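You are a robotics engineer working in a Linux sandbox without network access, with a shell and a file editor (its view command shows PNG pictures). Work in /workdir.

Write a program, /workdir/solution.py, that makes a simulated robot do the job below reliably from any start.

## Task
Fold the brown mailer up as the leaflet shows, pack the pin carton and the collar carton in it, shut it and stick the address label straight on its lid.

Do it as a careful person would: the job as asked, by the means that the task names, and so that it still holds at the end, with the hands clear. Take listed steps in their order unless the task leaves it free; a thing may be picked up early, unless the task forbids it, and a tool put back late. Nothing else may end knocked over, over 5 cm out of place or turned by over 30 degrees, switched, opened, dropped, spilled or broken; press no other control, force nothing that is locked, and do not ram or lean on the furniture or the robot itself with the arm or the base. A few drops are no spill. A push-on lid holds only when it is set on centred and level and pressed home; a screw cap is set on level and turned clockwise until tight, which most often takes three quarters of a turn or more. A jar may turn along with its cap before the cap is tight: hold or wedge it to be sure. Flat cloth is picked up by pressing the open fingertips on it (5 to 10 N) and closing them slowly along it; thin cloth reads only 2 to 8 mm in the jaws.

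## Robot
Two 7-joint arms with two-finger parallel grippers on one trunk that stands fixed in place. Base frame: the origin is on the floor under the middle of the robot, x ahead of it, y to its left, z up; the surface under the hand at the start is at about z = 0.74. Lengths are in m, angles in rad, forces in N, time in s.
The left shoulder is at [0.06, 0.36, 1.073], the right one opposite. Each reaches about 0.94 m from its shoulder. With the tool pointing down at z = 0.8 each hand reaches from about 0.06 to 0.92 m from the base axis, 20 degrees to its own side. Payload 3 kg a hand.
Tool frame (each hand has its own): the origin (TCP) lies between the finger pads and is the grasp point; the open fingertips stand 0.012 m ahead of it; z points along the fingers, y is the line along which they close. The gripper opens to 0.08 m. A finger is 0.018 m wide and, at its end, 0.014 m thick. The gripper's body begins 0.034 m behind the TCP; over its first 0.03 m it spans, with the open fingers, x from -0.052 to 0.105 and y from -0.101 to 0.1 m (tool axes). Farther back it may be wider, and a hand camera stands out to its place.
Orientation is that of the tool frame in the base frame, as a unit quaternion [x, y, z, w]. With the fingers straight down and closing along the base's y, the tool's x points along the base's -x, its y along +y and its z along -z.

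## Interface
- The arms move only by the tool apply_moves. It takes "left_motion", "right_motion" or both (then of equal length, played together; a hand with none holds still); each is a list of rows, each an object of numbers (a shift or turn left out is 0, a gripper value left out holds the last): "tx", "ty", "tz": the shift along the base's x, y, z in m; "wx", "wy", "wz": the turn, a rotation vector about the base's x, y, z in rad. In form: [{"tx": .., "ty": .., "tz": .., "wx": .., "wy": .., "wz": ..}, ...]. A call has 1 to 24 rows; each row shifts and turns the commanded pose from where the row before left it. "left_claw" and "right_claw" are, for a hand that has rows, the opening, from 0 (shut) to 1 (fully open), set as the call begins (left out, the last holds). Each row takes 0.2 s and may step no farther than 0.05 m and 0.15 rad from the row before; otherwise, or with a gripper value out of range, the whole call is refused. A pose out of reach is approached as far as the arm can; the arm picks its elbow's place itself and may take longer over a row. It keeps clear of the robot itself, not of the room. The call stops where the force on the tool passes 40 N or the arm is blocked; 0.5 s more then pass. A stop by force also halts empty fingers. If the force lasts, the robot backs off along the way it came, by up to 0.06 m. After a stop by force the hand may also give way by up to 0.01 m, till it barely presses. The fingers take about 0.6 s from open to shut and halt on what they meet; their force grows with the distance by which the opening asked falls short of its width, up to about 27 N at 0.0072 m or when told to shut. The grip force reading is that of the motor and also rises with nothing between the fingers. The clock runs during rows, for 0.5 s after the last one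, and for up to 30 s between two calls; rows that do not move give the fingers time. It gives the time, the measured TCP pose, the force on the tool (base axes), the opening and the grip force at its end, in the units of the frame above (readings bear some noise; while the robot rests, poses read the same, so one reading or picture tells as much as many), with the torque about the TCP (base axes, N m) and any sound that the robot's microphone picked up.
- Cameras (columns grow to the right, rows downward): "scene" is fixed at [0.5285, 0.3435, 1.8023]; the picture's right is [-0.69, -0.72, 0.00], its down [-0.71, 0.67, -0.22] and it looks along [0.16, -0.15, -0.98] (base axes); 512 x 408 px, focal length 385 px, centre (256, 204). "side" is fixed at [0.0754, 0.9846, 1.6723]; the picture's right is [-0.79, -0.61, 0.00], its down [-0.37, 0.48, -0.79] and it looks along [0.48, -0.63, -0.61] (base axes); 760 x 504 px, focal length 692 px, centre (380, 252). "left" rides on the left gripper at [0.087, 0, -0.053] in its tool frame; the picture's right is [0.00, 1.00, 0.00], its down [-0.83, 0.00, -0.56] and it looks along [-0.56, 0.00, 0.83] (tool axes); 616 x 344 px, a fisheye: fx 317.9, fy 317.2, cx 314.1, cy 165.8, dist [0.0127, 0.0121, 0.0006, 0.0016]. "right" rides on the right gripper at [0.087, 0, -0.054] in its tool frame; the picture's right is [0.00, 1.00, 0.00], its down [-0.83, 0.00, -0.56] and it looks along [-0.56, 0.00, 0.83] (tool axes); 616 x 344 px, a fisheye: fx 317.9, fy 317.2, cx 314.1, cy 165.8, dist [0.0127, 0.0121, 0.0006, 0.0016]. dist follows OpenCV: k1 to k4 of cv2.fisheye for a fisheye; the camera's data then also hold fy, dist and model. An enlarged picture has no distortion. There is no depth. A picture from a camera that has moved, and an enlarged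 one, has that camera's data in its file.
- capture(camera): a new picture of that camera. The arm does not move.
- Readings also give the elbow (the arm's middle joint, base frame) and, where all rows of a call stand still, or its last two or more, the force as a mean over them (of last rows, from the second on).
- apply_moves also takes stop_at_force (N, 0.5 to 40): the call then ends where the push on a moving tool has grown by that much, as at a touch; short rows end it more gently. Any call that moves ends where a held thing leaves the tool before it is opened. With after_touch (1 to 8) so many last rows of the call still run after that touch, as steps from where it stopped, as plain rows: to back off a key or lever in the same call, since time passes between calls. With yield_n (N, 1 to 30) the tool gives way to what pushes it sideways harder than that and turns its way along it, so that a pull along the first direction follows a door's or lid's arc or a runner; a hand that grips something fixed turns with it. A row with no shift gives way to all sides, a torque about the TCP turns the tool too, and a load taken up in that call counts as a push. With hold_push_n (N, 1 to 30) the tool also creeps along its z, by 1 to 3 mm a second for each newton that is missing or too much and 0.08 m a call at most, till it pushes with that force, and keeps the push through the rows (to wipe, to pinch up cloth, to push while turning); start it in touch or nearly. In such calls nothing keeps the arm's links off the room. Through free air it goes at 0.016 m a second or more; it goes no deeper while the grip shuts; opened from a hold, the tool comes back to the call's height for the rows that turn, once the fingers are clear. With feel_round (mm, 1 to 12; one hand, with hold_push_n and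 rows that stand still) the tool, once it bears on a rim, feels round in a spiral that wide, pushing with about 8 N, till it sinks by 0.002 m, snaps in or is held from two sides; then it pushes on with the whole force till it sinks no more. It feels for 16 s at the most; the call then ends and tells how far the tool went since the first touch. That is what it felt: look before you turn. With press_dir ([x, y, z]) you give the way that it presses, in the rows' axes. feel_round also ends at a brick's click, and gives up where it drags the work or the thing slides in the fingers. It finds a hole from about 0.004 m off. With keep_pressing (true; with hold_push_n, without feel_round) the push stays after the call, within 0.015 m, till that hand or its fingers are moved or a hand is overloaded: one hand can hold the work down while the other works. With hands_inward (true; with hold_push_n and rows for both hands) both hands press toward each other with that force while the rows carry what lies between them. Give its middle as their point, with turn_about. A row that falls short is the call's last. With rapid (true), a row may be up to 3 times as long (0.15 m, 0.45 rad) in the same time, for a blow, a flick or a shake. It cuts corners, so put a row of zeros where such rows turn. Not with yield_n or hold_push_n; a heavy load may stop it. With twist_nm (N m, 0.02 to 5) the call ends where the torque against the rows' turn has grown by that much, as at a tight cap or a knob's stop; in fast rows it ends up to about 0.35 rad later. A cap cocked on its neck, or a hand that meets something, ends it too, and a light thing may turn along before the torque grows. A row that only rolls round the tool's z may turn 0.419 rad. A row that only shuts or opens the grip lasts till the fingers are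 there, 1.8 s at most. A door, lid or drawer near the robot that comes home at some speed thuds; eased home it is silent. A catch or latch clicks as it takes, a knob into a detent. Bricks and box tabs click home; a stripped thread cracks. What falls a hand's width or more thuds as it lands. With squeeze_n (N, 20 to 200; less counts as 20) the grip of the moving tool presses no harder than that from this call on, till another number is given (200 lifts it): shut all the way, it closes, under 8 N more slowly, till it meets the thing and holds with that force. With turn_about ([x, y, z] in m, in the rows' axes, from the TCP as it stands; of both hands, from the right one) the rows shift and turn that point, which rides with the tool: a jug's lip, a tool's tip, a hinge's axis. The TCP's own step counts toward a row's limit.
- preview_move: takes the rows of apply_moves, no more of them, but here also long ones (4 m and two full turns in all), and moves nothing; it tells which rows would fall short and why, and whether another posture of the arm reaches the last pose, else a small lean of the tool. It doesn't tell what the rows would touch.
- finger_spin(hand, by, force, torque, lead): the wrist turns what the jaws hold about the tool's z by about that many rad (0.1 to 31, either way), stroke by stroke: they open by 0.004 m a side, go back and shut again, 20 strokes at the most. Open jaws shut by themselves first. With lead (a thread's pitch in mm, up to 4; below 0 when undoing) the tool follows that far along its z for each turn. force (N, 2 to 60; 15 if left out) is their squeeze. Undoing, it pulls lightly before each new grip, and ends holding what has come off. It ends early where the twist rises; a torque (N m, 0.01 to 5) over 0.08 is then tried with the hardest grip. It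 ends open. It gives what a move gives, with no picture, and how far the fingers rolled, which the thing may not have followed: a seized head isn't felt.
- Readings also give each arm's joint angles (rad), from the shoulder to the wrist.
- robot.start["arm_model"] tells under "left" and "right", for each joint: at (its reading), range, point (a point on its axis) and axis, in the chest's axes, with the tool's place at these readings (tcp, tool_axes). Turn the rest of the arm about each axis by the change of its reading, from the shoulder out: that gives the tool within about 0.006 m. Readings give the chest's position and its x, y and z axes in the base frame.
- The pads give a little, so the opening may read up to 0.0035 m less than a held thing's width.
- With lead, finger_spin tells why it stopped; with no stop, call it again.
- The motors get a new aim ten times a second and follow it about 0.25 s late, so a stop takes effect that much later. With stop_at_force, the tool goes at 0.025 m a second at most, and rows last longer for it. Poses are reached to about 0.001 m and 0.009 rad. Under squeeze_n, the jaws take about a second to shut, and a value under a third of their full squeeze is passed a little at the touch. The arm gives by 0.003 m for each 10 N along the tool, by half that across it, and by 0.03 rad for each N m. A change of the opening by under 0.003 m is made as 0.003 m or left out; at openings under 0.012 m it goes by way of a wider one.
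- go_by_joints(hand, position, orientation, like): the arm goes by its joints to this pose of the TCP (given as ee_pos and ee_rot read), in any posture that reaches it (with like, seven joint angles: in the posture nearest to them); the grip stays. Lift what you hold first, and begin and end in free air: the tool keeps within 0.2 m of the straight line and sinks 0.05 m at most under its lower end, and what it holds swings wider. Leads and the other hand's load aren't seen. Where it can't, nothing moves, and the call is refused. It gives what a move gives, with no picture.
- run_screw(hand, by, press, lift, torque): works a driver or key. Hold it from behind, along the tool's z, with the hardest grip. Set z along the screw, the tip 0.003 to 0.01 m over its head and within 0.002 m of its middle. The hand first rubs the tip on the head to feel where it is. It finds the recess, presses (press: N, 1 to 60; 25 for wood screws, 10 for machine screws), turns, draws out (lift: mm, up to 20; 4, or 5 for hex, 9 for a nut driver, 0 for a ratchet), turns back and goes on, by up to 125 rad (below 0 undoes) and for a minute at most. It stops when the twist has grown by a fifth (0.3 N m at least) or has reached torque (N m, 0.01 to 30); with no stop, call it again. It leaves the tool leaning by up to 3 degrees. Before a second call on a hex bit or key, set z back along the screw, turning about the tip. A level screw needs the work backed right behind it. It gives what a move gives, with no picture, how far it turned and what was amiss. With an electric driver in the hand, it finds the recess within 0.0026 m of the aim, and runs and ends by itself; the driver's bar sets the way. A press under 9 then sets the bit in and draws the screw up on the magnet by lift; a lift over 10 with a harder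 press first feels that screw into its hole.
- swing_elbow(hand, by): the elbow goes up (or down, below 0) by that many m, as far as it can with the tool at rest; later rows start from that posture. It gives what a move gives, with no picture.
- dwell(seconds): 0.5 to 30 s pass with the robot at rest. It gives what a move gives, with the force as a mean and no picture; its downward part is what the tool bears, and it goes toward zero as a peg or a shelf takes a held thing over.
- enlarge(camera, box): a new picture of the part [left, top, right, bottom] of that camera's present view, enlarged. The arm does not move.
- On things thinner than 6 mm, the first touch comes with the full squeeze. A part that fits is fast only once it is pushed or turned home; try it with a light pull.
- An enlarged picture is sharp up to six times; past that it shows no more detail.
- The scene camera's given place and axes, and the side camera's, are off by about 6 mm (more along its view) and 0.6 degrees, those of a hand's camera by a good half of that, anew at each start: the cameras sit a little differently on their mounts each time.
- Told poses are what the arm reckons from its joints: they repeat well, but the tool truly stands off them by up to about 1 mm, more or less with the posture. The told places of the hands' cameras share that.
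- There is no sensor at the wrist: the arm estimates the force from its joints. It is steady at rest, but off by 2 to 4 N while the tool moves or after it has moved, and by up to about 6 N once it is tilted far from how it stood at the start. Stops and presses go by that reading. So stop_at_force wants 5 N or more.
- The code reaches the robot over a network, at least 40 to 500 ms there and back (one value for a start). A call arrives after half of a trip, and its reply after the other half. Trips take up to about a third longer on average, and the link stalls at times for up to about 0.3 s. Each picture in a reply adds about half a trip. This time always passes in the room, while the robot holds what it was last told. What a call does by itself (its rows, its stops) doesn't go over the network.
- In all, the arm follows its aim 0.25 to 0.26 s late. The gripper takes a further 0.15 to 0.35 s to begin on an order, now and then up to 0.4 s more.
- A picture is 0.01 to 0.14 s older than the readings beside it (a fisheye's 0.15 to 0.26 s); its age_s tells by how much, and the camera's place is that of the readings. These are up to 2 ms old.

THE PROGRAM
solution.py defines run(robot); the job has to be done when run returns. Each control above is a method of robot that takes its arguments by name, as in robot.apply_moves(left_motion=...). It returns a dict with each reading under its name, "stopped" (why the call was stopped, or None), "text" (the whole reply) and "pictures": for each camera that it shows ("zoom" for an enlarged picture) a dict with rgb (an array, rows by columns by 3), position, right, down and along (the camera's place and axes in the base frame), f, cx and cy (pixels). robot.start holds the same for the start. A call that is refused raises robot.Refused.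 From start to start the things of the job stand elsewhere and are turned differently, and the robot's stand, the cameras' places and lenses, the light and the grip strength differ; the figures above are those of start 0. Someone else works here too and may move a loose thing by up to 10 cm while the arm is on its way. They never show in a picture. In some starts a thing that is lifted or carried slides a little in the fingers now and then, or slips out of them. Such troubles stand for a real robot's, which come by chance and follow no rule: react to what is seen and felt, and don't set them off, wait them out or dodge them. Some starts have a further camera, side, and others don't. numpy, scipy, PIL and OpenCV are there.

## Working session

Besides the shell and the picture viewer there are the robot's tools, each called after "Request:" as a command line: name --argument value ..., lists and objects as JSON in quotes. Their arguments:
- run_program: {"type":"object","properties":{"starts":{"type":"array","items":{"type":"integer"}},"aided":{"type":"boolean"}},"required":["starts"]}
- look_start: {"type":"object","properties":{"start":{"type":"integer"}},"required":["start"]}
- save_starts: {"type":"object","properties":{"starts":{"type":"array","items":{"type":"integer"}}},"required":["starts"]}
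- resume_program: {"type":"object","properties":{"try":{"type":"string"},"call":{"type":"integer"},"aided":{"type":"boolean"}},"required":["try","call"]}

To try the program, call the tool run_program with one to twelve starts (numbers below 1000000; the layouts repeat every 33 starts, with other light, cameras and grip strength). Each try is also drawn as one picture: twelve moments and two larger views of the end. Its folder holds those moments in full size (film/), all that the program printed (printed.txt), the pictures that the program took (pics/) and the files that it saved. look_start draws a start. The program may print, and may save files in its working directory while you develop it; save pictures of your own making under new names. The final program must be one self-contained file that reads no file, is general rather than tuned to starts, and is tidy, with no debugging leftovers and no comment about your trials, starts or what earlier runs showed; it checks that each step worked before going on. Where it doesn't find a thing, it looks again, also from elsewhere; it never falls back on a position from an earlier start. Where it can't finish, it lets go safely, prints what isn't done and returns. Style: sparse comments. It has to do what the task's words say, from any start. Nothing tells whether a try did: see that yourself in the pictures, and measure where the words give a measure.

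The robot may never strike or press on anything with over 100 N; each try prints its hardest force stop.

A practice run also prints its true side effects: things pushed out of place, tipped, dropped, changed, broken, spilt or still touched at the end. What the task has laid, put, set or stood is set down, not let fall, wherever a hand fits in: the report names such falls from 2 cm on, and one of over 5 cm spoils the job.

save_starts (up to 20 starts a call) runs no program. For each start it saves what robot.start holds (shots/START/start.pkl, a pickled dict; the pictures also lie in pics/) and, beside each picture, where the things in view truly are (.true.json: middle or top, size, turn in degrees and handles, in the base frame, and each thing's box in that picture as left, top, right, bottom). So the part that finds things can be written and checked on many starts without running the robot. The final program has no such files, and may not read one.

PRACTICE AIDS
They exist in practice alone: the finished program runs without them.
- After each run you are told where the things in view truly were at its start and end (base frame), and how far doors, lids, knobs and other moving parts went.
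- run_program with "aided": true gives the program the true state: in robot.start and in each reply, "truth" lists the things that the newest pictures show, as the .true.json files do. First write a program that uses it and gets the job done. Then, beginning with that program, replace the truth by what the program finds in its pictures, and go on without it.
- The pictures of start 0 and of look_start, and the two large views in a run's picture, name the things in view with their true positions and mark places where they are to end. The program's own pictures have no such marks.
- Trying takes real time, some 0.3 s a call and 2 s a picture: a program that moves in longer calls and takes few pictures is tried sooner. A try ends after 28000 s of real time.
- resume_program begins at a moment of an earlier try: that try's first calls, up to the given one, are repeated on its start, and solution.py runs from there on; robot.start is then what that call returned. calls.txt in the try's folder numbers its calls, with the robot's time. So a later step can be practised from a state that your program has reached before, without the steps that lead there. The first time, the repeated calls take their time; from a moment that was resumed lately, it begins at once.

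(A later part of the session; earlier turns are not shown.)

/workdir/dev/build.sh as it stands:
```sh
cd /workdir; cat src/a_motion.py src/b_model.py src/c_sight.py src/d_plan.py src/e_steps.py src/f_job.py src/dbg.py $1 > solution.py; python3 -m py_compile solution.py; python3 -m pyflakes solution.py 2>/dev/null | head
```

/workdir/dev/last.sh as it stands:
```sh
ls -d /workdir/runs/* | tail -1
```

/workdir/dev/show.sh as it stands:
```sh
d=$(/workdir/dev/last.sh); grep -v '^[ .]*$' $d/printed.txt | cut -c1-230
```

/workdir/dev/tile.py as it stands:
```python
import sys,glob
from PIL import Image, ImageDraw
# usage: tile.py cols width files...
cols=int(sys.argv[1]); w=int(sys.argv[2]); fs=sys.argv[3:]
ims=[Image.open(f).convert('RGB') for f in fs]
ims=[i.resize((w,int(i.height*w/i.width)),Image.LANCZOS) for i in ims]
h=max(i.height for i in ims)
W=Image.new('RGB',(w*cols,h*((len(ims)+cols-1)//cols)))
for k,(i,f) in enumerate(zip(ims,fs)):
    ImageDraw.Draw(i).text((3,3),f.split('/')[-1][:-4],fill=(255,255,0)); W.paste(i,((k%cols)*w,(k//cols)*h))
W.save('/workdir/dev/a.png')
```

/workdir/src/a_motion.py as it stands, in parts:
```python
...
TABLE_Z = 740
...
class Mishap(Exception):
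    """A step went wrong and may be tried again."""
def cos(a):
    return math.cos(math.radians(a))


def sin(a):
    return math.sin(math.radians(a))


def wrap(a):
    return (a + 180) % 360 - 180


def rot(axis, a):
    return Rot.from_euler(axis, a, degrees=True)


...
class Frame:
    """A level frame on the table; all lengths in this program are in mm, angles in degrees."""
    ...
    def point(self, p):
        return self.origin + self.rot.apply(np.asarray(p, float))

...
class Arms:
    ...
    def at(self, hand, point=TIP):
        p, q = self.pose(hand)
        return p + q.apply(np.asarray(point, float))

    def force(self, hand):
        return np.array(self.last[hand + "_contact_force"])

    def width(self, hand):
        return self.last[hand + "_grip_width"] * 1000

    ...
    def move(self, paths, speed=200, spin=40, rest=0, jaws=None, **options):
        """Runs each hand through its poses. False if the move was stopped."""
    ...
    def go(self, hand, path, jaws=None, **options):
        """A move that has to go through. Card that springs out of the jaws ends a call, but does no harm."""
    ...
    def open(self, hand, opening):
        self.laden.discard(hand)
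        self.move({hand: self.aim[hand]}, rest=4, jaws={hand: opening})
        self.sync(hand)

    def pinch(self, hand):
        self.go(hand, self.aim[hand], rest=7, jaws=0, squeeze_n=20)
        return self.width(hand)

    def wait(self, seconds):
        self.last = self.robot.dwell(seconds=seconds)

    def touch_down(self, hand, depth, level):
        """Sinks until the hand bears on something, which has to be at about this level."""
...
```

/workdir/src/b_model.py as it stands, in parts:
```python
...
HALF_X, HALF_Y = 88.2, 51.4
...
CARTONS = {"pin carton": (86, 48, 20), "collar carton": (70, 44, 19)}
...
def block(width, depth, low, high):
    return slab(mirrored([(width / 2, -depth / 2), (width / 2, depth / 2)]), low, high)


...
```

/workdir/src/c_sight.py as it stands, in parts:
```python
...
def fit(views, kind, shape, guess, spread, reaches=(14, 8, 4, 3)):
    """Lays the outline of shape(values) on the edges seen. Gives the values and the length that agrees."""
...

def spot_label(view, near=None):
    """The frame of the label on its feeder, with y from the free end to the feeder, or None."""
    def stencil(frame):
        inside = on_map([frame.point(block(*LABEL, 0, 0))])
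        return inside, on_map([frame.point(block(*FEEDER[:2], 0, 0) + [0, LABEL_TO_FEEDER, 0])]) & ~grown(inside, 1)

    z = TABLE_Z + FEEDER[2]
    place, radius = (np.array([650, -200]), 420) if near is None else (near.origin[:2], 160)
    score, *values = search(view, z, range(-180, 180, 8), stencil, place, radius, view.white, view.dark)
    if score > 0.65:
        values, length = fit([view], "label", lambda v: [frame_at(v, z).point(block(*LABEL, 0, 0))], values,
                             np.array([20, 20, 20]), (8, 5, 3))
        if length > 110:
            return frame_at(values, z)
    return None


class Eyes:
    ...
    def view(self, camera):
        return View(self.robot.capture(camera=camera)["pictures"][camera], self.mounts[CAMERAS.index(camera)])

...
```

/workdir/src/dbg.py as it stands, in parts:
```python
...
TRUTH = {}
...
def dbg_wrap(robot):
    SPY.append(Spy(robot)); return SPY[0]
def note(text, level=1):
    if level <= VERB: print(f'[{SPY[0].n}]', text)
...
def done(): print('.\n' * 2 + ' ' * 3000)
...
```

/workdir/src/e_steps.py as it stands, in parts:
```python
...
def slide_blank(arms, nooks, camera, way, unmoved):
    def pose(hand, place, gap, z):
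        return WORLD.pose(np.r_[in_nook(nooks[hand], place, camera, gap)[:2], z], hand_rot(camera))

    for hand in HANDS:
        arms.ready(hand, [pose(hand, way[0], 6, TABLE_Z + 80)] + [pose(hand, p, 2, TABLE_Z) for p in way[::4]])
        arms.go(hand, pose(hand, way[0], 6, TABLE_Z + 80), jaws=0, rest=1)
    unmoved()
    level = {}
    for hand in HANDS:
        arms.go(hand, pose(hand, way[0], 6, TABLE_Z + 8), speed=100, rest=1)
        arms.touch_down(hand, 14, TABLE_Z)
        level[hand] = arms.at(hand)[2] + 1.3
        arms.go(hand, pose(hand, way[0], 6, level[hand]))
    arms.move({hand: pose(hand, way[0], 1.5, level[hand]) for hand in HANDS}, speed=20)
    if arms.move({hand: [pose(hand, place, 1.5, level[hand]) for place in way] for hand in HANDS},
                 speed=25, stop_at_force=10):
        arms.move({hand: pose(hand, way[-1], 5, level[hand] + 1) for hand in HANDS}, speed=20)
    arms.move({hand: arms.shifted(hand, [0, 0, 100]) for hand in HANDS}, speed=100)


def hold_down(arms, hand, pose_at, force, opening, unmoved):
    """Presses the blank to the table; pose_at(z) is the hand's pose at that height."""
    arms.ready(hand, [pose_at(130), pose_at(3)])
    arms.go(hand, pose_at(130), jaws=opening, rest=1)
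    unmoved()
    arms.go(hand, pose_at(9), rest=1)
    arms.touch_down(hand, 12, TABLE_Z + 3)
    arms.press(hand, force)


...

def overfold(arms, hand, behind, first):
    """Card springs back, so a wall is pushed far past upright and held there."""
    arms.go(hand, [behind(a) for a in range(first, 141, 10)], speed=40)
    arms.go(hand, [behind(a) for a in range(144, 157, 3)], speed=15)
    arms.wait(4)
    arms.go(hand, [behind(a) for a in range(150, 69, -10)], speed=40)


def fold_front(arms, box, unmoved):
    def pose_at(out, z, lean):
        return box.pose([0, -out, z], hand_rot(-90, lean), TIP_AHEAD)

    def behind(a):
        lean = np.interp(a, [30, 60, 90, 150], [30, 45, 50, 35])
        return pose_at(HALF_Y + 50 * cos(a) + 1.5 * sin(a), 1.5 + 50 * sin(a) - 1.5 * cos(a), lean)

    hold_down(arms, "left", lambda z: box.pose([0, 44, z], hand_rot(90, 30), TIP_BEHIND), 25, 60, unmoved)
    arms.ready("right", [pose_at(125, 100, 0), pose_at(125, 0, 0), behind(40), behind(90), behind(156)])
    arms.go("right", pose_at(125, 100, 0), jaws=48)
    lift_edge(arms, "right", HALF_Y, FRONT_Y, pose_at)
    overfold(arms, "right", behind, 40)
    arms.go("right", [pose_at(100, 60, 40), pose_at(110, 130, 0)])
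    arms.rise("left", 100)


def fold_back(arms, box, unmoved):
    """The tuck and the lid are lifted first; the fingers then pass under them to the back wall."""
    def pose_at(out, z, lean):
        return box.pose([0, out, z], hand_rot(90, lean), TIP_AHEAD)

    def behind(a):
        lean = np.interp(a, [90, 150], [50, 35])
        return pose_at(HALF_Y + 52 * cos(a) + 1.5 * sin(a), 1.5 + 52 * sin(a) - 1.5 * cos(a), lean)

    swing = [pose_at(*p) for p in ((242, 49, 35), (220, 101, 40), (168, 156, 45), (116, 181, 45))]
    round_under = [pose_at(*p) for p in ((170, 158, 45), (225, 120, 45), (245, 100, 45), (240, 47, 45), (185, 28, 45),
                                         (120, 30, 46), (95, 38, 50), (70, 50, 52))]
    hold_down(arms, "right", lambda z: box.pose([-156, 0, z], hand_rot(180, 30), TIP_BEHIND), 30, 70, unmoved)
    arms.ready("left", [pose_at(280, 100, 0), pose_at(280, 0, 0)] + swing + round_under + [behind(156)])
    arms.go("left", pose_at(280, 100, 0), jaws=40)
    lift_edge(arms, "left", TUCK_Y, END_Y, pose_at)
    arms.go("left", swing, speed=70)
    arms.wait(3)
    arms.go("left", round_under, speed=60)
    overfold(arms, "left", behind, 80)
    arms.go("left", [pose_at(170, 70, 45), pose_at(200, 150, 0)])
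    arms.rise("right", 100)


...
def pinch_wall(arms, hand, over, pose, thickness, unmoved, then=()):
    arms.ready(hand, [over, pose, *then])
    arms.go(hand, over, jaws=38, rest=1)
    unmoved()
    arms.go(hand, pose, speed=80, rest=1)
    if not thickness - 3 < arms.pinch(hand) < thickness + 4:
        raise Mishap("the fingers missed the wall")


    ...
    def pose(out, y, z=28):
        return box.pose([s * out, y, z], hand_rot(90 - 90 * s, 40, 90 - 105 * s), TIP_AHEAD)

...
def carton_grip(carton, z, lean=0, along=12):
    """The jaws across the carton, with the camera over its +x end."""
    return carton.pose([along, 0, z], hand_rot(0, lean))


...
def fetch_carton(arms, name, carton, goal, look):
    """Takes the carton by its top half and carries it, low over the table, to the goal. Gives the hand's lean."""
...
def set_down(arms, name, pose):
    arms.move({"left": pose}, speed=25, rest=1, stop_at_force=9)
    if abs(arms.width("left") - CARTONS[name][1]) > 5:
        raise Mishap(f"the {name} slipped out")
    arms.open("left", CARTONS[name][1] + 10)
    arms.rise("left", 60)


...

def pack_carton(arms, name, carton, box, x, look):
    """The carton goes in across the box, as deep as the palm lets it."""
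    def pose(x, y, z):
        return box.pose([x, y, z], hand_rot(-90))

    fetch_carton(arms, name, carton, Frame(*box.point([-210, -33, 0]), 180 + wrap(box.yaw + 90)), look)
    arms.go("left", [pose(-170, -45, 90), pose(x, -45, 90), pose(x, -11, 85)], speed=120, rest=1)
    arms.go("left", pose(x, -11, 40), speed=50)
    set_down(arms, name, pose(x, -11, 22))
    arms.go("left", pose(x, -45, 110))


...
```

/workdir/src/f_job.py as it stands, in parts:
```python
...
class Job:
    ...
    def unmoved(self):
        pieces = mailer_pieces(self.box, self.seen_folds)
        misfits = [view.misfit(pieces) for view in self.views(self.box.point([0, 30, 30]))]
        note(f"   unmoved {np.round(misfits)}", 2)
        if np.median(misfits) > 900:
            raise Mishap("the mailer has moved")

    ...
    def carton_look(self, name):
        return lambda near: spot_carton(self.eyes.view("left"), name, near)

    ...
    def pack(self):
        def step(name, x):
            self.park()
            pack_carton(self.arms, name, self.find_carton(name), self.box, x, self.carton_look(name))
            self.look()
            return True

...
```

```bash
cd /workdir; bash dev/show.sh; cat runs/040_start8/pics/034_left.json | head -c 300; ls runs/040_start8/pics | sed -n '30,50p' | tr '\n' ' '
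```

```text
[1] 14 L e[-1 -2 -0] F[-4 5 1] w41 R e[0 0 0] F[-2 -5 28] w70 M [1 -3 2] -0 t0 fw=89 lfe=-25 lid=8 tf=42
[2] 30 L e[-1 -3 -1] F[1 3 -1] w40 R e[0 0 0] F[-2 -6 28] w70 M [1 -3 2] -0 t0 bw=17 fw=89 lfe=-25 lid=14 tf=27
[3] 45 L e[-1 -3 -1] F[-2 2 -1] w40 R e[0 0 0] F[-3 -7 29] w70 M [1 -3 2] -0 t0 bw=32 fw=89 lfe=-25 lid=14 tf=25
[4] 58 L e[-1 -3 -2] F[-2 1 -1] w40 R e[0 0 0] F[-3 -6 29] w70 M [1 -3 4] -0 t0 bw=46 fw=89 lfe=-25 lid=12 tf=24
[5] 70 L e[-0 -3 -2] F[-1 0 -2] w40 R e[0 0 0] F[-3 -5 29] w70 M [1 -3 4] -0 t0 bw=59 fw=89 lfe=-25 low=-3 lid=11 tf=23
[6] 80 L e[-0 -2 -1] F[-1 2 -2] w40 R e[0 0 0] F[-2 -5 29] w70 M [1 -3 2] -0 t0 bw=69 fw=89 lfe=-25 lid=10 tf=23
[7] held L e[-0 -3 -1] F[-2 2 -1] w40 R e[0 0 0] F[-2 -6 29] w70 M [1 -3 2] -0 t0 bw=69 fw=89 lfe=-25 lid=10 tf=23
[8] (150, 185, 45) L e[-1 -3 -2] F[-1 -1 -0] w40 R e[0 0 0] F[-2 -6 29] w70 M [1 -3 2] -0 t0 bw=54 fw=89 lfe=-25 lid=5 tf=22
[9] (215, 160, 45) L e[-0 -3 -2] F[-1 -1 0] w40 R e[0 0 0] F[-2 -5 28] w70 M [1 -2 2] -0 t0 bw=32 fw=89 lfe=-25 tf=19
[10] (250, 110, 45) L e[-0 -3 -1] F[-1 -0 1] w40 R e[0 0 0] F[-2 -6 29] w70 M [1 -2 2] -0 t0 bw=32 fw=89 lfe=-25 tf=19
[11] (240, 36, 42) L e[-0 -3 -2] F[-0 1 -1] w40 R e[0 0 0] F[-2 -5 29] w70 M [1 -2 2] -0 t0 bw=32 fw=89 lfe=-25 tf=19
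[12] (185, 35, 42) L e[-0 -3 -2] F[-2 0 -0] w40 R e[0 0 0] F[-2 -5 29] w70 M [1 -2 2] -0 t0 bw=35 fw=89 lfe=-25 tf=19
[13] (150, 36, 43) L e[-1 -3 -2] F[-0 -0 -0] w40 R e[0 1 0] F[-1 -5 29] w70 M [1 -2 2] 0 t0 bw=44 fw=89 lfe=-25 tf=19
[14] (120, 38, 44) L e[-0 -3 -1] F[-2 1 -1] w40 R e[0 1 0] F[-2 -5 29] w70 M [1 -2 2] 0 t0 bw=54 fw=89 lfe=-25 lid=3 tf=19
[15] (95, 44, 46) L e[-0 -3 -2] F[-2 3 -0] w40 R e[0 1 0] F[-2 -4 28] w70 M [1 -2 2] 0 t0 bw=63 fw=89 lfe=-25 lid=4 tf=19
[16] (72, 50, 49) L e[-0 -3 -2] F[-0 4 1] w40 R e[0 1 0] F[-2 -4 28] w70 M [1 -2 2] 0 t0 bw=72 fw=89 lfe=-25 lid=5 tf=19
[17] 140 L e[-1 -0 0] F[-3 9 6] w41 R e[0 1 0] F[-1 -5 28] w70 M [1 -2 2] -0 t0 bw=139 fw=89 lbe=-3 lfe=-25 rbe=-3 tf=19
[19] 156 L e[-1 2 5] F[-4 12 19] w41 R e[0 1 0] F[-2 -7 31] w70 M [2 -2 1] -0 t0 bw=151 fw=82 lbe=-37 lfe=-25 rbe=-37 tf=19
[20] back L e[-0 -3 -2] F[-0 -0 -0] w40 R e[0 1 0] F[-2 -4 28] w70 M [2 -2 2] -0 t0 bw=88 fw=81 lbe=-16 lfe=-25 rbe=-16 tf=19
[22] free L e[-1 -3 -2] F[-0 -0 0] w40 R e[-0 -1 -11] F[-3 -1 0] w70 M [1 -2 2] -0 t0 bw=87 fw=81 lbe=-16 lfe=-25 rbe=-16 tf=19
 L -0.54 0.10 0.70 2.48 -0.13 0.58 -1.28 R 1.99 0.55 -0.96 2.45 -0.25 0.11 1.38
028_right.png 029_scene.json 029_scene.png 030_scene.json 030_scene.png 031_scene.json 031_scene.png 032_scene.json 032_scene.png 036_left.json 036_left.png 044_scene.json 044_scene.png 049_scene.json 049_scene.png 053_left.json 053_left.png 068_scene.json 068_scene.png 071_scene.json 071_scene.png cat: runs/040_start8/pics/034_left.json: No such file or directory
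```

```bash
cd /workdir; python3 - <<'EOF'
s=open('src/e_steps.py').read()
a=s.index('    swing = [pose_at(*p) for p in ((242'); b=s.index('    hold_down(arms, "right", lambda z: box.pose([-156')
s=s[:a]+'''    swing = [pose_at(HALF_Y + r * cos(a), r * sin(a), lean)
             for a, r, lean in ((14, 194, 35), (30, 186, 40), (45, 187, 45), (58, 192, 45), (70, 198, 45), (82, 203, 45))]
    round_under = [pose_at(*p) for p in ((150, 185, 45), (215, 160, 45), (250, 110, 45), (240, 35, 42), (185, 34, 42),
                                         (120, 38, 44), (95, 44, 46), (72, 50, 49))]
'''+s[b:]
s=s.replace('def overfold(arms, hand, behind, first):','def overfold(arms, hand, behind, first, peak):').replace('[behind(a) for a in range(144, 157, 3)]','[behind(a) for a in np.linspace(144, peak, 4)]')
s=s.replace('overfold(arms, "right", behind, 40)','overfold(arms, "right", behind, 40, 156)').replace('overfold(arms, "left", behind, 80)','overfold(arms, "left", behind, 80, 153)').replace('arms.go("left", swing, speed=70)','arms.go("left", swing, speed=60)')
open('src/e_steps.py','w').write(s)
EOF
python3 dev/tile.py 3 420 runs/040_start8/pics/036_left.png runs/040_start8/pics/044_scene.png runs/040_start8/pics/049_scene.png runs/040_start8/pics/053_left.png runs/040_start8/pics/032_scene.png runs/040_start8/film/*0[34]*.png; ls runs/040_start8/film; sed -n '25,50p' runs/040_start8/calls.txt | tr '\n' ';'
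```

```text
00_0s.png
01_22s.png
02_40s.png
03_64s.png
04_93s.png
05_109s.png
06_149s.png
07_185s.png
08_261s.png
09_363s.png
10_386s.png
11_402s.png
25 42.8 s capture;26 45.2 s capture;27 49.4 s go_by_joints;28 51.9 s apply_moves;29 52.3 s capture;30 54.8 s apply_moves;31 57.1 s apply_moves;32 61.9 s apply_moves;33 64.2 s apply_moves;34 66.4 s apply_moves;35 66.7 s capture;36 69.7 s apply_moves;37 72.6 s go_by_joints;38 73.7 s go_by_joints;39 74.1 s capture;40 79.0 s go_by_joints;41 81.5 s apply_moves;42 82.0 s capture;43 84.2 s apply_moves;44 86.5 s apply_moves;45 90.3 s apply_moves;46 93.2 s apply_moves;47 95.9 s apply_moves;48 98.3 s apply_moves;49 99.8 s apply_moves;50 101.9 s apply_moves;
```

View /workdir/dev/a.png

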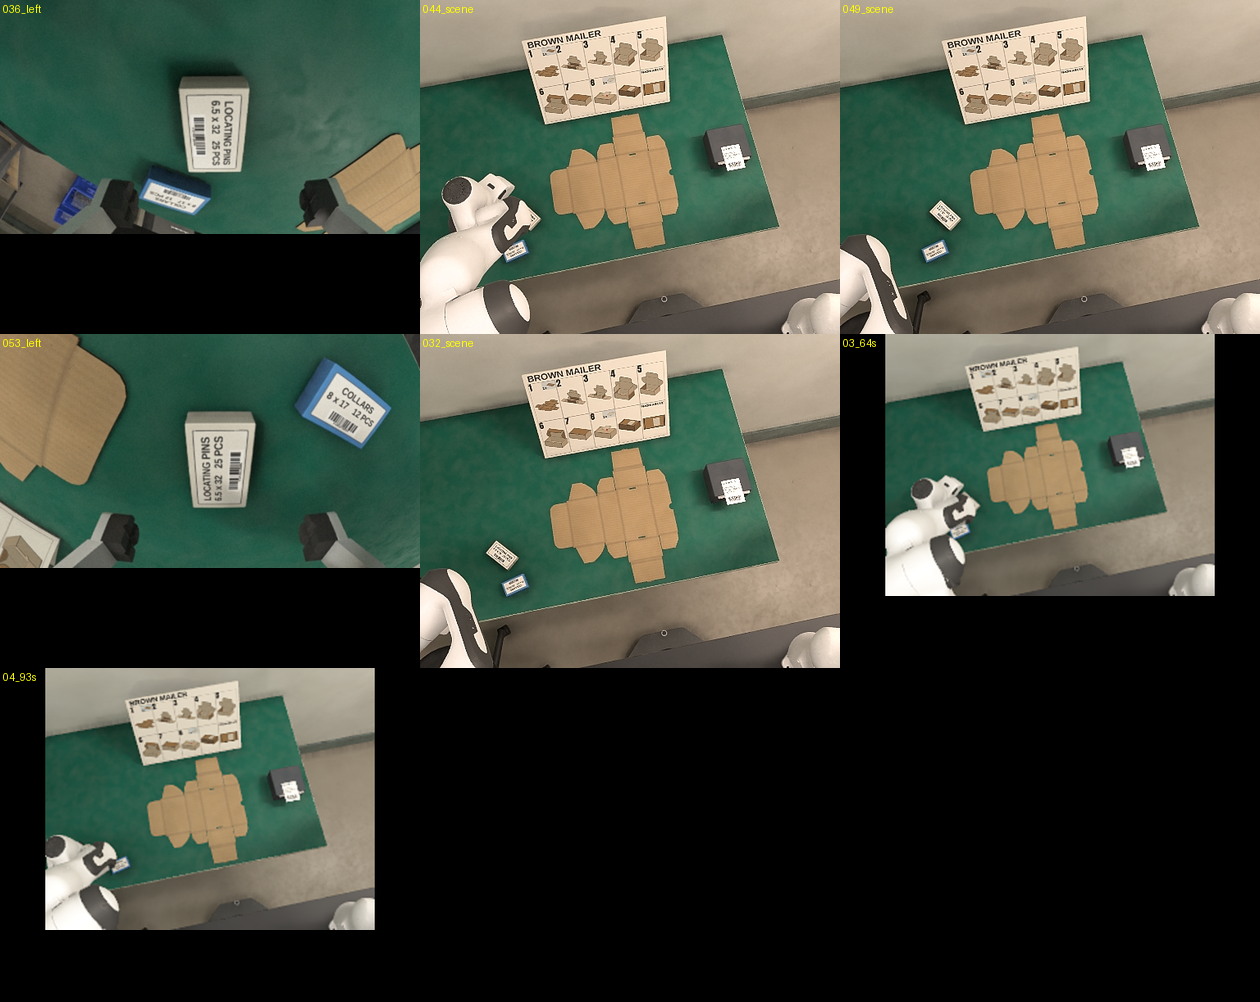

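```bash
cd /workdir; cat > dev/x.py <<'EOF'
def run(robot):
    A = Arms(dbg_wrap(robot))
    def r(tag): t = TRUTH['pin carton']; note(f"{tag} t={A.last['time']:.1f} tip {A.at('left')} w {A.width('left'):.1f} F {A.force('left')} {t['centre']} {t['yaw']} {t['tilt']} n={t['n']}")
    A.wait(0.5); r('start')
    C = Frame(532, 484, 740, 42)
    for z in (70, 55, 40, 25, 10):
        A.move({'left': carton_grip(C, z)}, speed=100); r(z)
    A.pinch('left'); r('pinched')
    done()
EOF
bash dev/build.sh dev/x.py
```

```text
(no output)
```

Request:
resume_program --try "040_start8" --call 28 --aided true

```text
start 8: the program ran to its end; ended at 64 s after 7 calls; force stops 0; side effects: none; picture: runs/044_start8/film.png
truly, at the start (base frame, m): brown mailer middle [0.588, 0.051, 0.741], turned -1.0 degrees; pin carton middle [0.532, 0.484, 0.75], turned -138.0 degrees; brown mailer inside top [0.588, 0.055, 0.743], turned -1.0 degrees; collar carton middle [0.434, 0.456, 0.749], turned 104.0 degrees; address label middle [0.576, -0.245, 0.815], turned -90.0 degrees; brown mailer left front ear middle [0.479, -0.029, 0.741], turned to -0.0 degrees (shut 90.0, open 0.0); brown mailer tuck flap middle [0.592, 0.293, 0.741], turned to -0.0 degrees (shut 90.0, open 0.0); brown mailer front wall middle [0.587, -0.031, 0.741], turned to 0.0 degrees (shut 90.0, open 0.0); brown mailer left outer wall middle [0.468, 0.053, 0.741], turned to -0.0 degrees (shut 90.0, open 0.0); brown mailer left wall top middle [0.433, 0.054, 0.741], turned to -0.0 degrees (shut 90.0, open 0.0); brown mailer left lid wing middle [0.49, 0.217, 0.741], turned to 0.0 degrees (shut 90.0, open 0.0); brown mailer lid middle [0.59, 0.216, 0.741], turned to -0.0 degrees (shut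 90.0, open 0.0); brown mailer left inner wall middle [0.399, 0.054, 0.741], turned to -0.0 degrees (shut 90.0, open 0.0); brown mailer right front ear middle [0.694, -0.032, 0.741], turned to -0.0 degrees (shut 90.0, open 0.0); brown mailer left back ear middle [0.482, 0.134, 0.741], turned to 0.0 degrees (shut 90.0, open 0.0); label feeder middle [0.621, -0.245, 0.777], turned -90.0 degrees
truly, at the end (base frame, m): brown mailer middle [0.588, 0.051, 0.741], turned -1.0 degrees; pin carton middle [0.536, 0.412, 0.75], turned -142.0 degrees; brown mailer inside top [0.588, 0.055, 0.743], turned -1.0 degrees; collar carton middle [0.434, 0.456, 0.749], turned 104.0 degrees; address label middle [0.576, -0.245, 0.815], turned -90.0 degrees; brown mailer tuck flap middle [0.592, 0.293, 0.741], turned to -0.0 degrees (shut 90.0, open 0.0); brown mailer left lid wing middle [0.49, 0.217, 0.741], turned to 0.0 degrees (shut 90.0, open 0.0); brown mailer lid middle [0.59, 0.216, 0.741], turned to -0.0 degrees (shut 90.0, open 0.0); brown mailer right lid wing middle [0.691, 0.214, 0.741], turned to 0.0 degrees (shut 90.0, open 0.0); brown mailer back wall middle [0.589, 0.134, 0.741], turned to -0.0 degrees (shut 90.0, open 0.0); brown mailer left back ear middle [0.482, 0.134, 0.741], turned to 0.0 degrees (shut 90.0, open 0.0); brown mailer right back ear middle [0.697, 0.131, 0.741], turned to 0.0 degrees (shut 90.0, open 0.0); brown mailer left outer wall middle [0.468, 0.053, 0.741], turned to -0.0 degrees (shut 90.0, open 0.0)
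truly, parts that move: brown mailer left front ear turns from 90 (shut) to 0 (open) degrees: -0 at the start, -0 to -0 on the way, -0 at the end; brown mailer tuck flap turns from 90 (shut) to 0 (open) degrees: -0 at the start, -0 to -0 on the way, -0 at the end; brown mailer front wall turns from 90 (shut) to 0 (open) degrees: 0 at the start, 0 to 0 on the way, 0 at the end; brown mailer left outer wall turns from 90 (shut) to 0 (open) degrees: -0 at the start, -0 to -0 on the way, -0 at the end; brown mailer left wall top turns from 90 (shut) to 0 (open) degrees: -0 at the start, -0 to -0 on the way, -0 at the end; brown mailer left lid wing turns from 90 (shut) to 0 (open) degrees: 0 at the start, 0 to 0 on the way, 0 at the end; brown mailer lid turns from 90 (shut) to 0 (open) degrees: -0 at the start, -0 to -0 on the way, -0 at the end; brown mailer left inner wall turns from 90 (shut) to 0 (open) degrees: -0 at the start, -0 to -0 on the way, -0 at the end
```

```bash
cd /workdir; bash dev/show.sh
```

```text
[1] start t=53.3 tip [553.3 500.5 830.5] w 80.1 F [-0.8  0.  -1.2] [0.532, 0.484, 0.75] -138.0 0 n=1
[2] 70 t=54.6 tip [540.9 492.9 809.8] w 80.1 F [-0.7 -0.5  0.1] [0.532, 0.484, 0.75] -138.0 0 n=2
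[3] 55 t=55.8 tip [541.  492.5 794.9] w 80.1 F [-0.6  0.3 -0.7] [0.533, 0.464, 0.75] -139.0 0 n=3
[4] 40 t=56.9 tip [540.9 492.6 780.1] w 80.1 F [ 0.1  1.  -1. ] [0.536, 0.412, 0.75] -142.0 0 n=4
[5] 25 t=58.0 tip [541.2 492.8 765.1] w 80.1 F [-0.1 -0.4 -0.7] [0.536, 0.412, 0.75] -142.0 0 n=5
[6] 10 t=59.1 tip [541.4 493.1 749.8] w 80.1 F [ 0.  -0.1 -0.4] [0.536, 0.412, 0.75] -142.0 0 n=6
[7] pinched t=63.9 tip [541.5 493.  749.9] w 0.0 F [ 0.3 -0.2 -1.2] [0.536, 0.412, 0.75] -142.0 0 n=7
```

```bash
cd /workdir; python3 - <<'EOF'
s=open('src/e_steps.py').read()
s=s.replace('''        arms.go(hand, pose(hand, way[0], 6, level[hand]))
''','''        arms.go(hand, pose(hand, way[0], 6, level[hand]))
    unmoved()
''')
s=s.replace('''    arms.touch_down(hand, 12, TABLE_Z + 3)
''','''    arms.touch_down(hand, 12, TABLE_Z + 3)
    unmoved()
''')
s=s.replace('''    arms.go(hand, over, jaws=38, rest=1)
    unmoved()
    arms.go(hand, pose, speed=80, rest=1)
''','''    arms.go(hand, over, jaws=38, rest=1)
    if not arms.move({hand: pose}, speed=25, rest=1, stop_at_force=9):
        raise Mishap("the fingers met the wall's top")
    unmoved()
''')
s=s.replace('''def pack_carton(arms, name, carton, box, x, look):''','''def pack_carton(arms, name, carton, box, x, look, in_hand):''')
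s=s.replace('''    fetch_carton(arms, name, carton, Frame(*box.point([-210, -33, 0]), 180 + wrap(box.yaw + 90)), look)
    arms.go("left", [pose(-170, -45, 90), pose(x, -45, 90), pose(x, -11, 85)], speed=120, rest=1)
    arms.go("left", pose(x, -11, 40), speed=50)
    set_down(arms, name, pose(x, -11, 22))
    arms.go("left", pose(x, -45, 110))
''','''    beside = Frame(*box.point([-230, -33, 0]), 180 + wrap(box.yaw + 90))
    fetch_carton(arms, name, carton, beside, look)
    way = [pose(-170, -45, 95), pose(x, -45, 95), pose(x, -20, 90)]
    arms.go("left", way, speed=120, rest=2)
    slid = in_hand(name)
    if slid is None or not -15 < slid[0] < 6 or abs(slid[2]) > 10:
        arms.go("left", way[::-1] + [carton_grip(beside, 42)], speed=120)
        set_down(arms, name, carton_grip(beside, 10))
        raise Mishap(f"the {name} slid in the fingers")
    y = slid[0] - 11.5
    arms.go("left", [pose(x, y, 85), pose(x, y, 76)], speed=50)
    set_down(arms, name, pose(x, y, 22))
    arms.go("left", pose(x, -45, 110))
''')
open('src/e_steps.py','w').write(s)
s=open('src/c_sight.py').read()
s=s.replace('''def spot_label(view''','''def carton_in_hand(view, name, pose):
    """How far the carton has slid towards the camera and downwards, and its tilt; None if it isn't seen."""
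    length, width, height = CARTONS[name]

    def shape(values):
        corners = block(length, width, 22 - height, 22) + [values[0] - 12, 0, values[1]]
        return [pose[0] + (pose[1] * rot("y", values[2])).apply(corners)]

    fits = [fit([view], "carton", shape, guess, np.array([10, 4, 15]), (10, 6, 3, 2))
            for guess in ((0, 0, 0), (-12, 0, 0), (12, 0, 0))]
    values, agreed = max(fits, key=lambda f: f[1])
    note(f"in hand {values} {agreed}")
    return values if agreed > 70 else None


def spot_label(view''')
open('src/c_sight.py','w').write(s)
s=open('src/f_job.py').read()
s=s.replace('''self.box, x, self.carton_look(name))''','''self.box, x, self.carton_look(name),
                        lambda name: carton_in_hand(self.eyes.view("left"), name, self.arms.pose("left")))''')
open('src/f_job.py','w').write(s)
EOF
bash dev/build.sh
```

```text
(no output)
```

Request:
run_program --starts '[8]' --aided true

```text
start 8: the program ran to its end; ended at 604 s after 274 calls; force stops 4, the hardest at 40 N; side effects: none; picture: runs/045_start8/film.png
truly, at the start (base frame, m): brown mailer middle [0.588, 0.051, 0.741], turned -1.0 degrees; pin carton middle [0.532, 0.484, 0.75], turned -138.0 degrees; brown mailer inside top [0.588, 0.055, 0.743], turned -1.0 degrees; collar carton middle [0.434, 0.456, 0.749], turned 104.0 degrees; address label middle [0.576, -0.245, 0.815], turned -90.0 degrees; brown mailer left front ear middle [0.479, -0.029, 0.741], turned to -0.0 degrees (shut 90.0, open 0.0); brown mailer tuck flap middle [0.592, 0.293, 0.741], turned to -0.0 degrees (shut 90.0, open 0.0); brown mailer front wall middle [0.587, -0.031, 0.741], turned to 0.0 degrees (shut 90.0, open 0.0); brown mailer left outer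 wall middle [0.468, 0.053, 0.741], turned to -0.0 degrees (shut 90.0, open 0.0); brown mailer left wall top middle [0.433, 0.054, 0.741], turned to -0.0 degrees (shut 90.0, open 0.0); brown mailer left lid wing middle [0.49, 0.217, 0.741], turned to 0.0 degrees (shut 90.0, open 0.0); brown mailer lid middle [0.59, 0.216, 0.741], turned to -0.0 degrees (shut 90.0, open 0.0); brown mailer left inner wall middle [0.399, 0.054, 0.741], turned to -0.0 degrees (shut 90.0, open 0.0); brown mailer right front ear middle [0.694, -0.032, 0.741], turned to -0.0 degrees (shut 90.0, open 0.0); brown mailer left back ear middle [0.482, 0.134, 0.741], turned to 0.0 degrees (shut 90.0, open 0.0); label feeder middle [0.621, -0.245, 0.777], turned -90.0 degrees
truly, at the end (base frame, m): brown mailer middle [0.536, 0.1, 0.741], turned -90.0 degrees; pin carton middle [0.486, 0.575, 0.75], turned 0.0 degrees; brown mailer inside top [0.54, 0.1, 0.743], turned -90.0 degrees; collar carton middle [0.621, 0.574, 0.749], turned 180.0 degrees; address label middle [0.576, -0.245, 0.815], turned -90.0 degrees; brown mailer right lid wing middle [0.615, -0.001, 0.851], turned to 0.1 degrees (shut 90.0, open 0.0); label feeder middle [0.621, -0.245, 0.777], turned -90.0 degrees; brown mailer left lid wing middle [0.616, 0.199, 0.851], turned to 0.0 degrees (shut 90.0, open 0.0); brown mailer right inner wall middle [0.535, -0.089, 0.742], turned to -0.0 degrees (shut 90.0, open 0.0); brown mailer left inner wall middle [0.538, 0.288, 0.742], turned to 1.1 degrees (shut 90.0, open 0.0); brown mailer right front ear middle [0.475, -0.006, 0.771], turned to -19.0 degrees (shut 90.0, open 0.0); brown mailer left front ear middle [0.477, 0.206, 0.771], turned to -19.0 degrees (shut 90.0, open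 0.0); brown mailer right wall top middle [0.535, -0.055, 0.742], turned to -0.0 degrees (shut 90.0, open 0.0); brown mailer left wall top middle [0.537, 0.255, 0.742], turned to -0.7 degrees (shut 90.0, open 0.0); brown mailer tuck flap middle [0.626, 0.099, 0.927], turned to 17.9 degrees (shut 90.0, open 0.0); brown mailer right outer wall middle [0.535, -0.02, 0.742], turned to 0.0 degrees (shut 90.0, open 0.0)
truly, parts that move: brown mailer left front ear turns from 90 (shut) to 0 (open) degrees: -0 at the start, -42.7 to -0 on the way, -19 at the end; brown mailer tuck flap turns from 90 (shut) to 0 (open) degrees: -0 at the start, -0 to 38.7 on the way, 17.9 at the end; brown mailer front wall turns from 90 (shut) to 0 (open) degrees: 0 at the start, 0 to 150.8 on the way, 87.9 at the end; brown mailer left outer wall turns from 90 (shut) to 0 (open) degrees: -0 at the start, -2.4 to 0.4 on the way, 0.2 at the end; brown mailer left wall top turns from 90 (shut) to 0 (open) degrees: -0 at the start, -0.7 to 1 on the way, -0.7 at the end; brown mailer left lid wing turns from 90 (shut) to 0 (open) degrees: 0 at the start, 0 to 0.1 on the way, 0 at the end; brown mailer lid turns from 90 (shut) to 0 (open) degrees: -0 at the start, -0.1 to 10 on the way, 0.1 at the end; brown mailer left inner wall turns from 90 (shut) to 0 (open) degrees: -0 at the start, -0 to 1.5 on the way, 1.1 at the end
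```

```bash
cd /workdir; bash dev/show.sh
```

```text
[25] survey t=37 blank [587.  51.  -1.] err [-1.1 -0.1  0.2] cartons [([-1.2, -3.4,  0.4]), ([-2.1,  0.2, -0.5])] edge 350.0 places [([528.,  70.]), ([545., 100.])] room 24 24
[68]   look t=126 at [587.  51.  -1.] err [-1.1  0.   0.2] misfit [34] 
[75]    unmoved [32.  0.  0.]
[84]    unmoved [   32. 70590.     0.]
[97]   look t=182 at [529.  67.   0.] err [-1.4 -0.1  0.1] misfit [33] 
[102]    unmoved [25.  0. 68.]
[107]    unmoved [  25. 9774.   68.]
[122] raise the front wall
[130]   look t=259 at [530.  68.   0.] err [-0.4 -0.5  0.2] misfit [12, 8710] fw=88 lfe=-19 rfe=-19
[135]    unmoved [ 0. 35.  0.]
[140]    unmoved [ 0. 35. 11.]
[159] raise the back wall
[167]   look t=358 at [530.  66.  -1.] err [-0.3 -0.3  0.3] misfit [0, 44907] bw=85 fw=86 lbe=-11 lfe=-19 rbe=-11 rfe=-19 tf=18
[173]    unmoved [  0. 521.   0.]
[185]   look t=401 at [543. 100. -90.] err [-1.2 -0.   0.1] misfit [0] bw=78 fw=88 lbe=-11 lfe=-19 rbe=-11 rfe=-19 tf=18
[191]    unmoved [0. 0. 0.]
[195]   STOPPED ['start_back_ear'] stopped in row 4 (right hand): the force on the tool passed its limit at 40 N (the readings are from after the
[195] turn the ears in: the right hand was stopped
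[199] turn the ears in
[207]   look t=449 at [541. 100. -90.] err [-1.8  0.2  0.2] misfit [932, 0] bw=77 fw=88 lbe=-11 lfe=-19 rbe=-11 rfe=-19 tf=18
[213]    unmoved [  0. 391.   0.]
[217]   STOPPED ['start_back_ear'] stopped in row 4 (right hand): the force on the tool passed its limit at 40 N (the readings are from after the
[217] turn the ears in: the right hand was stopped
[221] turn the ears in
[229]   look t=498 at [539. 100. -90.] err [-1.8  0.2  0.2] misfit [930, 0] bw=76 fw=88 lbe=-11 lfe=-19 rbe=-11 rfe=-19 tf=18
[235]    unmoved [  0. 169.   0.]
[239]   STOPPED ['start_back_ear'] stopped in row 4 (right hand): the force on the tool passed its limit at 40 N (the readings are from after the
[239] turn the ears in: the right hand was stopped
[243] turn the ears in
[251]   look t=548 at [537. 100. -90.] err [-1.7  0.2  0. ] misfit [955, 0] bw=76 fw=88 lbe=-11 lfe=-19 rbe=-11 rfe=-19 tf=18
[257]    unmoved [0. 0. 0.]
[261]   STOPPED ['start_back_ear'] stopped in row 4 (right hand): the force on the tool passed its limit at 40 N (the readings are from after the
[261] turn the ears in: the right hand was stopped
[265] turn the ears in
[273]   look t=597 at [535. 100. -90.] err [-1.3 -0.2 -0.4] misfit [952, 0] bw=76 fw=88 lbe=-11 lfe=-19 rbe=-11 rfe=-19 tf=18
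Stopped: couldn't turn the ears in. Not done: fold the mailer up, pack the cartons, shut the mailer, stick the label on.
[274] end address label [345.  40.  75.] yaw 0.0 tilt 0
[274] end pin carton [-475.  -50.   10.] yaw 90.0 tilt 0
[274] end collar carton [-474.   85.    9.] yaw -90.0 tilt 0
[274] bw=76 fw=88 lbe=-11 lfe=-19 rbe=-11 rfe=-19 tf=18
[274] end t=597
```

```bash
cd /workdir; cat old/w2.py old/w3.py | cut -c1-200; sed -n '/^def run/,$p' runs/024_start8/solution.py;  grep -v '^[ .]*$' runs/024_start8/printed.txt | cut -c1-200 | head -30; sed -n '186,199p' runs/045_start8/calls.txt | tr '\n' ';'
```

```text
def nook_point(nook, yaw, gap):
    x, y, sx, sy = nook
    wide, deep = 9 * abs(cos(yaw)) + 14 * abs(sin(yaw)), 9 * abs(sin(yaw)) + 14 * abs(cos(yaw))
    return np.array([x + sx * (wide + gap), y + sy * (deep + gap), 0])


def cage(A, M, nooks, places):
    def pose(hand, F, gap, z):
        p = F.point(nook_point(nooks[hand], F.yaw, gap)); p[2] = z
        return Frame(0, 0, 0, 0).pose(p, hand_rot(180))
    A.move({h: pose(h, M, 6, 840) for h in HANDS}, jaws={h: 0 for h in HANDS})
    A.move({h: pose(h, M, 6, 746) for h in HANDS}, speed=100, rest=1); A.sync(*HANDS)
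    z = {}
    for h in HANDS:
        A.touch_down(h, 10); z[h] = A.at(h)[2] + 1.3
        A.move({h: pose(h, M, 6, z[h])})
    print(z)
    A.move({h: pose(h, M, 1.5, z[h]) for h in HANDS}, speed=20); rep(A, M, 'caged')
    for F in places:
        Fs = [Frame(*(M.origin + (F.origin - M.origin) * t), M.yaw + (F.yaw - M.yaw) * t) for t in np.linspace(0, 1, 8)[1:]]
        A.move({h: [pose(h, G, 1.5, z[h]) for G in Fs] for h in HANDS}, speed=25, stop_at_force=10); rep(A, F, 'moved')
        print('   tip z', [float(round(A.at(h)[2] - z[h], 1)) for h in HANDS]); M = F; print(A.last['stopped'])
    A.move({h: [pose(h, M, 5, z[h] + 1), pose(h, M, 5, 840)] for h in HANDS}); rep(A, M, 'free')




SIDE_HAND = {1: "right", -1: "left"}


def wall_pinch(M, s, z=48, lean=35):
    """Across the front wall, from its end on side s."""
    return M.pose([s * 52, -HALF_Y - 1, z], hand_rot(90 - 90 * s, lean))


def take_wall(A, M, s, lean=35, then=()):
    hand = SIDE_HAND[s]
    path = [wall_pinch(M, s, z, lean) for z in (130, 48)]
    A.ready(hand, path + list(then))
    A.move({hand: path[0]}, jaws={hand: 40})
    A.move({hand: path[1]}, speed=80, rest=1)
    return A.grip(hand, 0, rest=5)


def leave_wall(A, hand):
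    A.grip(hand, 30)
    A.move({hand: A.shifted(hand, [0, 0, 60])})


def turn_box(A, M, F):
    frames = [Frame(*(M.origin + (F.origin - M.origin) * t), M.yaw + wrap(F.yaw - M.yaw) * t) for t in np.linspace(0, 1, 10)[1:]]
    path = [wall_pinch(G, -1, 48.5, 0) for G in frames]
    take_wall(A, M, -1, 0, path)
    A.move({"left": path}, speed=60, spin=25, rest=2); rep(A, F, 'turned')
    leave_wall(A, "left")


def start_back_ear(A, M, s):
    hand = SIDE_HAND[s]
    pose = lambda u, y, z=28: M.pose([s * u, y, z], hand_rot(90 - 90 * s, 40, 90 - 105 * s), TIP_AHEAD)
    A.ready(hand, [pose(190, 36, 130), pose(114, 36), pose(104, -6)])
    A.move({hand: pose(190, 36, 130)}, jaws={hand: 80})
    A.move({hand: [pose(150, 36), pose(114, 36)]}, speed=80)
    A.move({hand: pose(114, 20)}, speed=30)
    A.move({hand: [pose(112, 8), pose(104, -8), pose(98, -12)]}, speed=30, jaws={hand: 40}); rep(A, M, 'pushed')
    A.wait(3)
    A.move({hand: [pose(112, 5), pose(150, 5), pose(190, 0, 130)]}, speed=80); rep(A, M, 'out')


def fold_ear(A, M, s, end, peak=150):
    """end is 1 for the back ear, -1 for the front ear."""
    hand = SIDE_HAND[s]

    def behind(a, r=37, z=0):
        lean = np.interp(a, [25, 60, 90], [28, 22, 16]) if end > 0 else 0
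        off = 1.5 + 7 * abs(sin(a)) + 9 * abs(cos(a))
        p = [s * (EAR_X + r * cos(a) + off * sin(a)), end * (HALF_Y + 1 - r * sin(a) + off * cos(a)), z + (32 if end > 0 else 24)]
        return M.pose(p, hand_rot(-90, lean), (0, s * 47, 12))

    tag = ('r' if s > 0 else 'l') + ('b' if end > 0 else 'f') + 'e'
    only = 'fw bw lid ' + tag
    first = 25 if end > 0 else -35
    p, q = behind(first)
    over = p + M.rot.apply([s * 30, -20, 100]), q
    A.ready(hand, [over] + [behind(a) for a in (first, 60, 100, peak)])
    A.move({hand: over}, jaws={hand: 80})
    A.move({hand: [(p + M.rot.apply([s * 25, 0, 0]), q), (p, q)] if end > 0 else (p, q)}, speed=80)
    rep(A, M, 'start', only)
    for lo, hi in ((-15, 15), (35, 60), (75, 105), (120, 135), (142, peak)):
        if hi > first + 5:
            A.move({hand: [behind(a) for a in np.linspace(lo, hi, 3)]}, speed=40); rep(A, M, f'{hi}', only)
    A.wait(4); rep(A, M, 'held', only); joints(A)
    A.move({hand: [behind(a) for a in range(peak - 15, 59, -15)]}, speed=50); rep(A, M, 'back', only)
    p, q = behind(60)
    A.move({hand: (p + M.rot.apply([s * 30, -20 * (end > 0), 110]), q)}); rep(A, M, 'free', only)
def run(robot):
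    A = Arms(Spy(robot)); A.wait(0.5); M = true_frame()
    A.ready("right", [WORLD.pose([480, -300, 1000], hand_rot(180))])
    F = Frame(570, 170, 740, -90)
    turn_box(A, M, F)
    M = true_frame()
    for s in (1, -1):
        print(take_wall(A, M, -s))
        start_back_ear(A, M, s)
        fold_ear(A, M, s, 1, 155)
        fold_ear(A, M, s, -1, 147)
        A.ready(SIDE_HAND[s], [M.pose([s * 250, -50, 300], hand_rot(-90))])
        leave_wall(A, SIDE_HAND[-s])
        A.ready(SIDE_HAND[-s], [M.pose([-s * 250, -50, 300], hand_rot(-90))]); rep(A, M, 'done')
    zoom(A, 'scene', M.point([0, 0, 50]), 250, 'zz')
    done()
[9] turned t=173 L e[1 0 0] F[1 0 1] w3 R e[-1 -0 0] F[1 0 -1] w70 M -1,0,2 0 t0 bw=82 fw=89 lbe=-13 lfe=-19 rbe=-13? rfe=-19 tf=17?
2.9
[21] pushed t=204 L e[-0 0 0] F[-1 -1 -1] w3 R e[1 -0 -1] F[1 -1 0] w40 M -0,-1,2 0 t0 bw=90 fw=90 lbe=-12 lfe=-19 rbe=73 rfe=-19 tf=17?
[23] out t=211 L e[-0 0 0] F[-0 -1 -1] w3 R e[1 1 -0] F[-1 -2 1] w40 M -0,-1,2 0 t0 bw=86 fw=90 lbe=-12 lfe=-19 rbe=72? rfe=-19? tf=17?
[27] start t=222 L e[-0 0 0] F[-0 -1 -1] w3 R e[-0 0 1] F[2 -3 2] w80 M -0,-1,2 0 t0 bw=83 fw=90 rbe=55
[28] 60 t=224 L e[-0 0 0] F[-1 -1 -1] w3 R e[0 1 1] F[2 -3 -1] w80 M -0,-1,2 0 t0 bw=90 fw=90 rbe=66
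[29] 105 t=226 L e[-0 0 0] F[-1 -2 -1] w3 R e[0 0 0] F[2 -2 2] w80 M -0,-1,2 0 t0 bw=90 fw=90 rbe=107
[30] 135 t=227 L e[-0 0 0] F[-2 -2 -1] w3 R e[-0 -0 0] F[2 -1 1] w80 M 0,0,2 0 t0 bw=89 fw=90 rbe=135
[31] 155 t=229 L e[-0 0 0] F[-1 -1 -1] w3 R e[0 -0 0] F[0 -3 0] w80 M 0,0,2 0 t0 bw=84 fw=90 rbe=151
[32] held t=234 L e[-0 1 0] F[-1 -1 -1] w3 R e[0 0 0] F[-0 -2 0] w80 M 0,0,2 0 t0 bw=83 fw=90 rbe=150
 L 2.23 -0.73 -2.18 2.49 0.10 0.24 -1.75 R 0.92 0.77 -0.23 1.82 -0.08 0.36 0.83
[33] back t=236 L e[0 0 0] F[-1 -1 -1] w3 R e[1 1 1] F[0 -1 -0] w80 M -0,-1,2 0 t0 bw=80 fw=90 rbe=87
[34] free t=238 L e[-0 0 0] F[-1 -1 -1] w3 R e[-0 0 -0] F[1 -1 0] w80 M -0,-1,2 0 t0 bw=80 fw=90 rbe=87?
[38] start t=246 L e[0 0 0] F[-0 -1 -1] w3 R e[0 0 0] F[-0 -1 2] w80 M -0,-1,2 0 t0 bw=79 fw=90 rfe=-19
[39] 15 t=248 L e[-0 1 0] F[-1 -0 -2] w3 R e[1 -0 -0] F[-1 -3 -1] w80 M -1,0,2 1 t0 bw=79 fw=90 rfe=19
[40] 60 t=250 L e[-0 1 0] F[-2 -0 -2] w3 R e[1 -0 0] F[2 -0 1] w80 M -1,0,2 1 t0 bw=78 fw=90 rfe=67
[41] 105 t=252 L e[0 0 0] F[-2 -2 -1] w3 R e[0 -0 0] F[3 1 -1] w80 M -0,-1,2 0 t0 bw=78 fw=90 rfe=121
[42] 135 t=254 L e[0 0 0] F[-1 -2 -2] w3 R e[1 0 0] F[0 2 -1] w80 M -0,-1,2 0 t0 bw=78 fw=90 rfe=141
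[43] 147 t=255 L e[-0 0 0] F[-1 -2 -1] w3 R e[0 -0 0] F[1 0 1] w80 M -0,-1,2 0 t0 bw=78 fw=90 rfe=152
[44] held t=260 L e[-0 0 0] F[-1 -2 -1] w3 R e[1 -0 0] F[1 0 1] w80 M -0,-1,2 0 t0 bw=78 fw=90 rfe=151
 L 2.23 -0.73 -2.18 2.48 0.10 0.24 -1.75 R 0.94 0.75 -0.23 1.80 0.26 0.62 0.56
[45] back t=263 L e[0 0 0] F[-0 -1 -2] w3 R e[1 0 0] F[0 -2 0] w80 M -0,-1,2 0 t0 bw=78 fw=90 rfe=88
[46] free t=264 L e[0 0 0] F[-0 -1 -1] w3 R e[1 -0 0] F[2 0 -1] w80 M -0,-1,2 0 t0 bw=78 fw=90 rfe=88
[52] done t=277 L e[0 0 0] F[0 -1 -0] w30 R e[0 0 0] F[1 -1 -1] w80 M -0,-1,1 0 t0 bw=78? fw=88? lbe=-12 lfe=-19 rbe=87 rfe=88 tf=17
2.9
[61] pushed t=299 L e[-0 -0 -0] F[-2 0 0] w40 R e[1 -1 1] F[0 -0 2] w3 M -0,-2,2 0 t0 bw=90 fw=90 lbe=72 lfe=-20 rbe=87 rfe=88 tf=17?
[63] out t=307 L e[0 0 0] F[1 0 -0] w40 R e[0 -1 1] F[-0 1 2] w3 M -0,-2,2 0 t0 bw=86 fw=90 lbe=72? lfe=-19? rbe=87 rfe=88 tf=17?
[67] start t=318 L e[-1 0 1] F[-0 0 1] w80 R e[1 -1 1] F[1 -0 2] w3 M 1,-1,2 0 t0 bw=82 fw=90 lbe=53
[68] 60 t=320 L e[-1 0 -0] F[-1 -0 0] w80 R e[1 -1 1] F[2 -0 2] w3 M -0,-2,1 0 t0 bw=90 fw=90 lbe=65
[69] 105 t=322 L e[-1 0 0] F[0 0 0] w80 R e[1 -1 1] F[2 0 2] w3 M 1,-1,2 0 t0 bw=90 fw=90 lbe=106
186 410.4 s go_by_joints;187 412.5 s apply_moves;188 417.0 s apply_moves;189 417.4 s enlarge;190 418.0 s capture;191 418.9 s capture;192 422.7 s apply_moves;193 425.0 s go_by_joints;194 427.3 s apply_moves;195 428.9 s apply_moves;196 430.9 s apply_moves;197 433.2 s apply_moves;198 435.4 s apply_moves;199 437.5 s apply_moves;
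```

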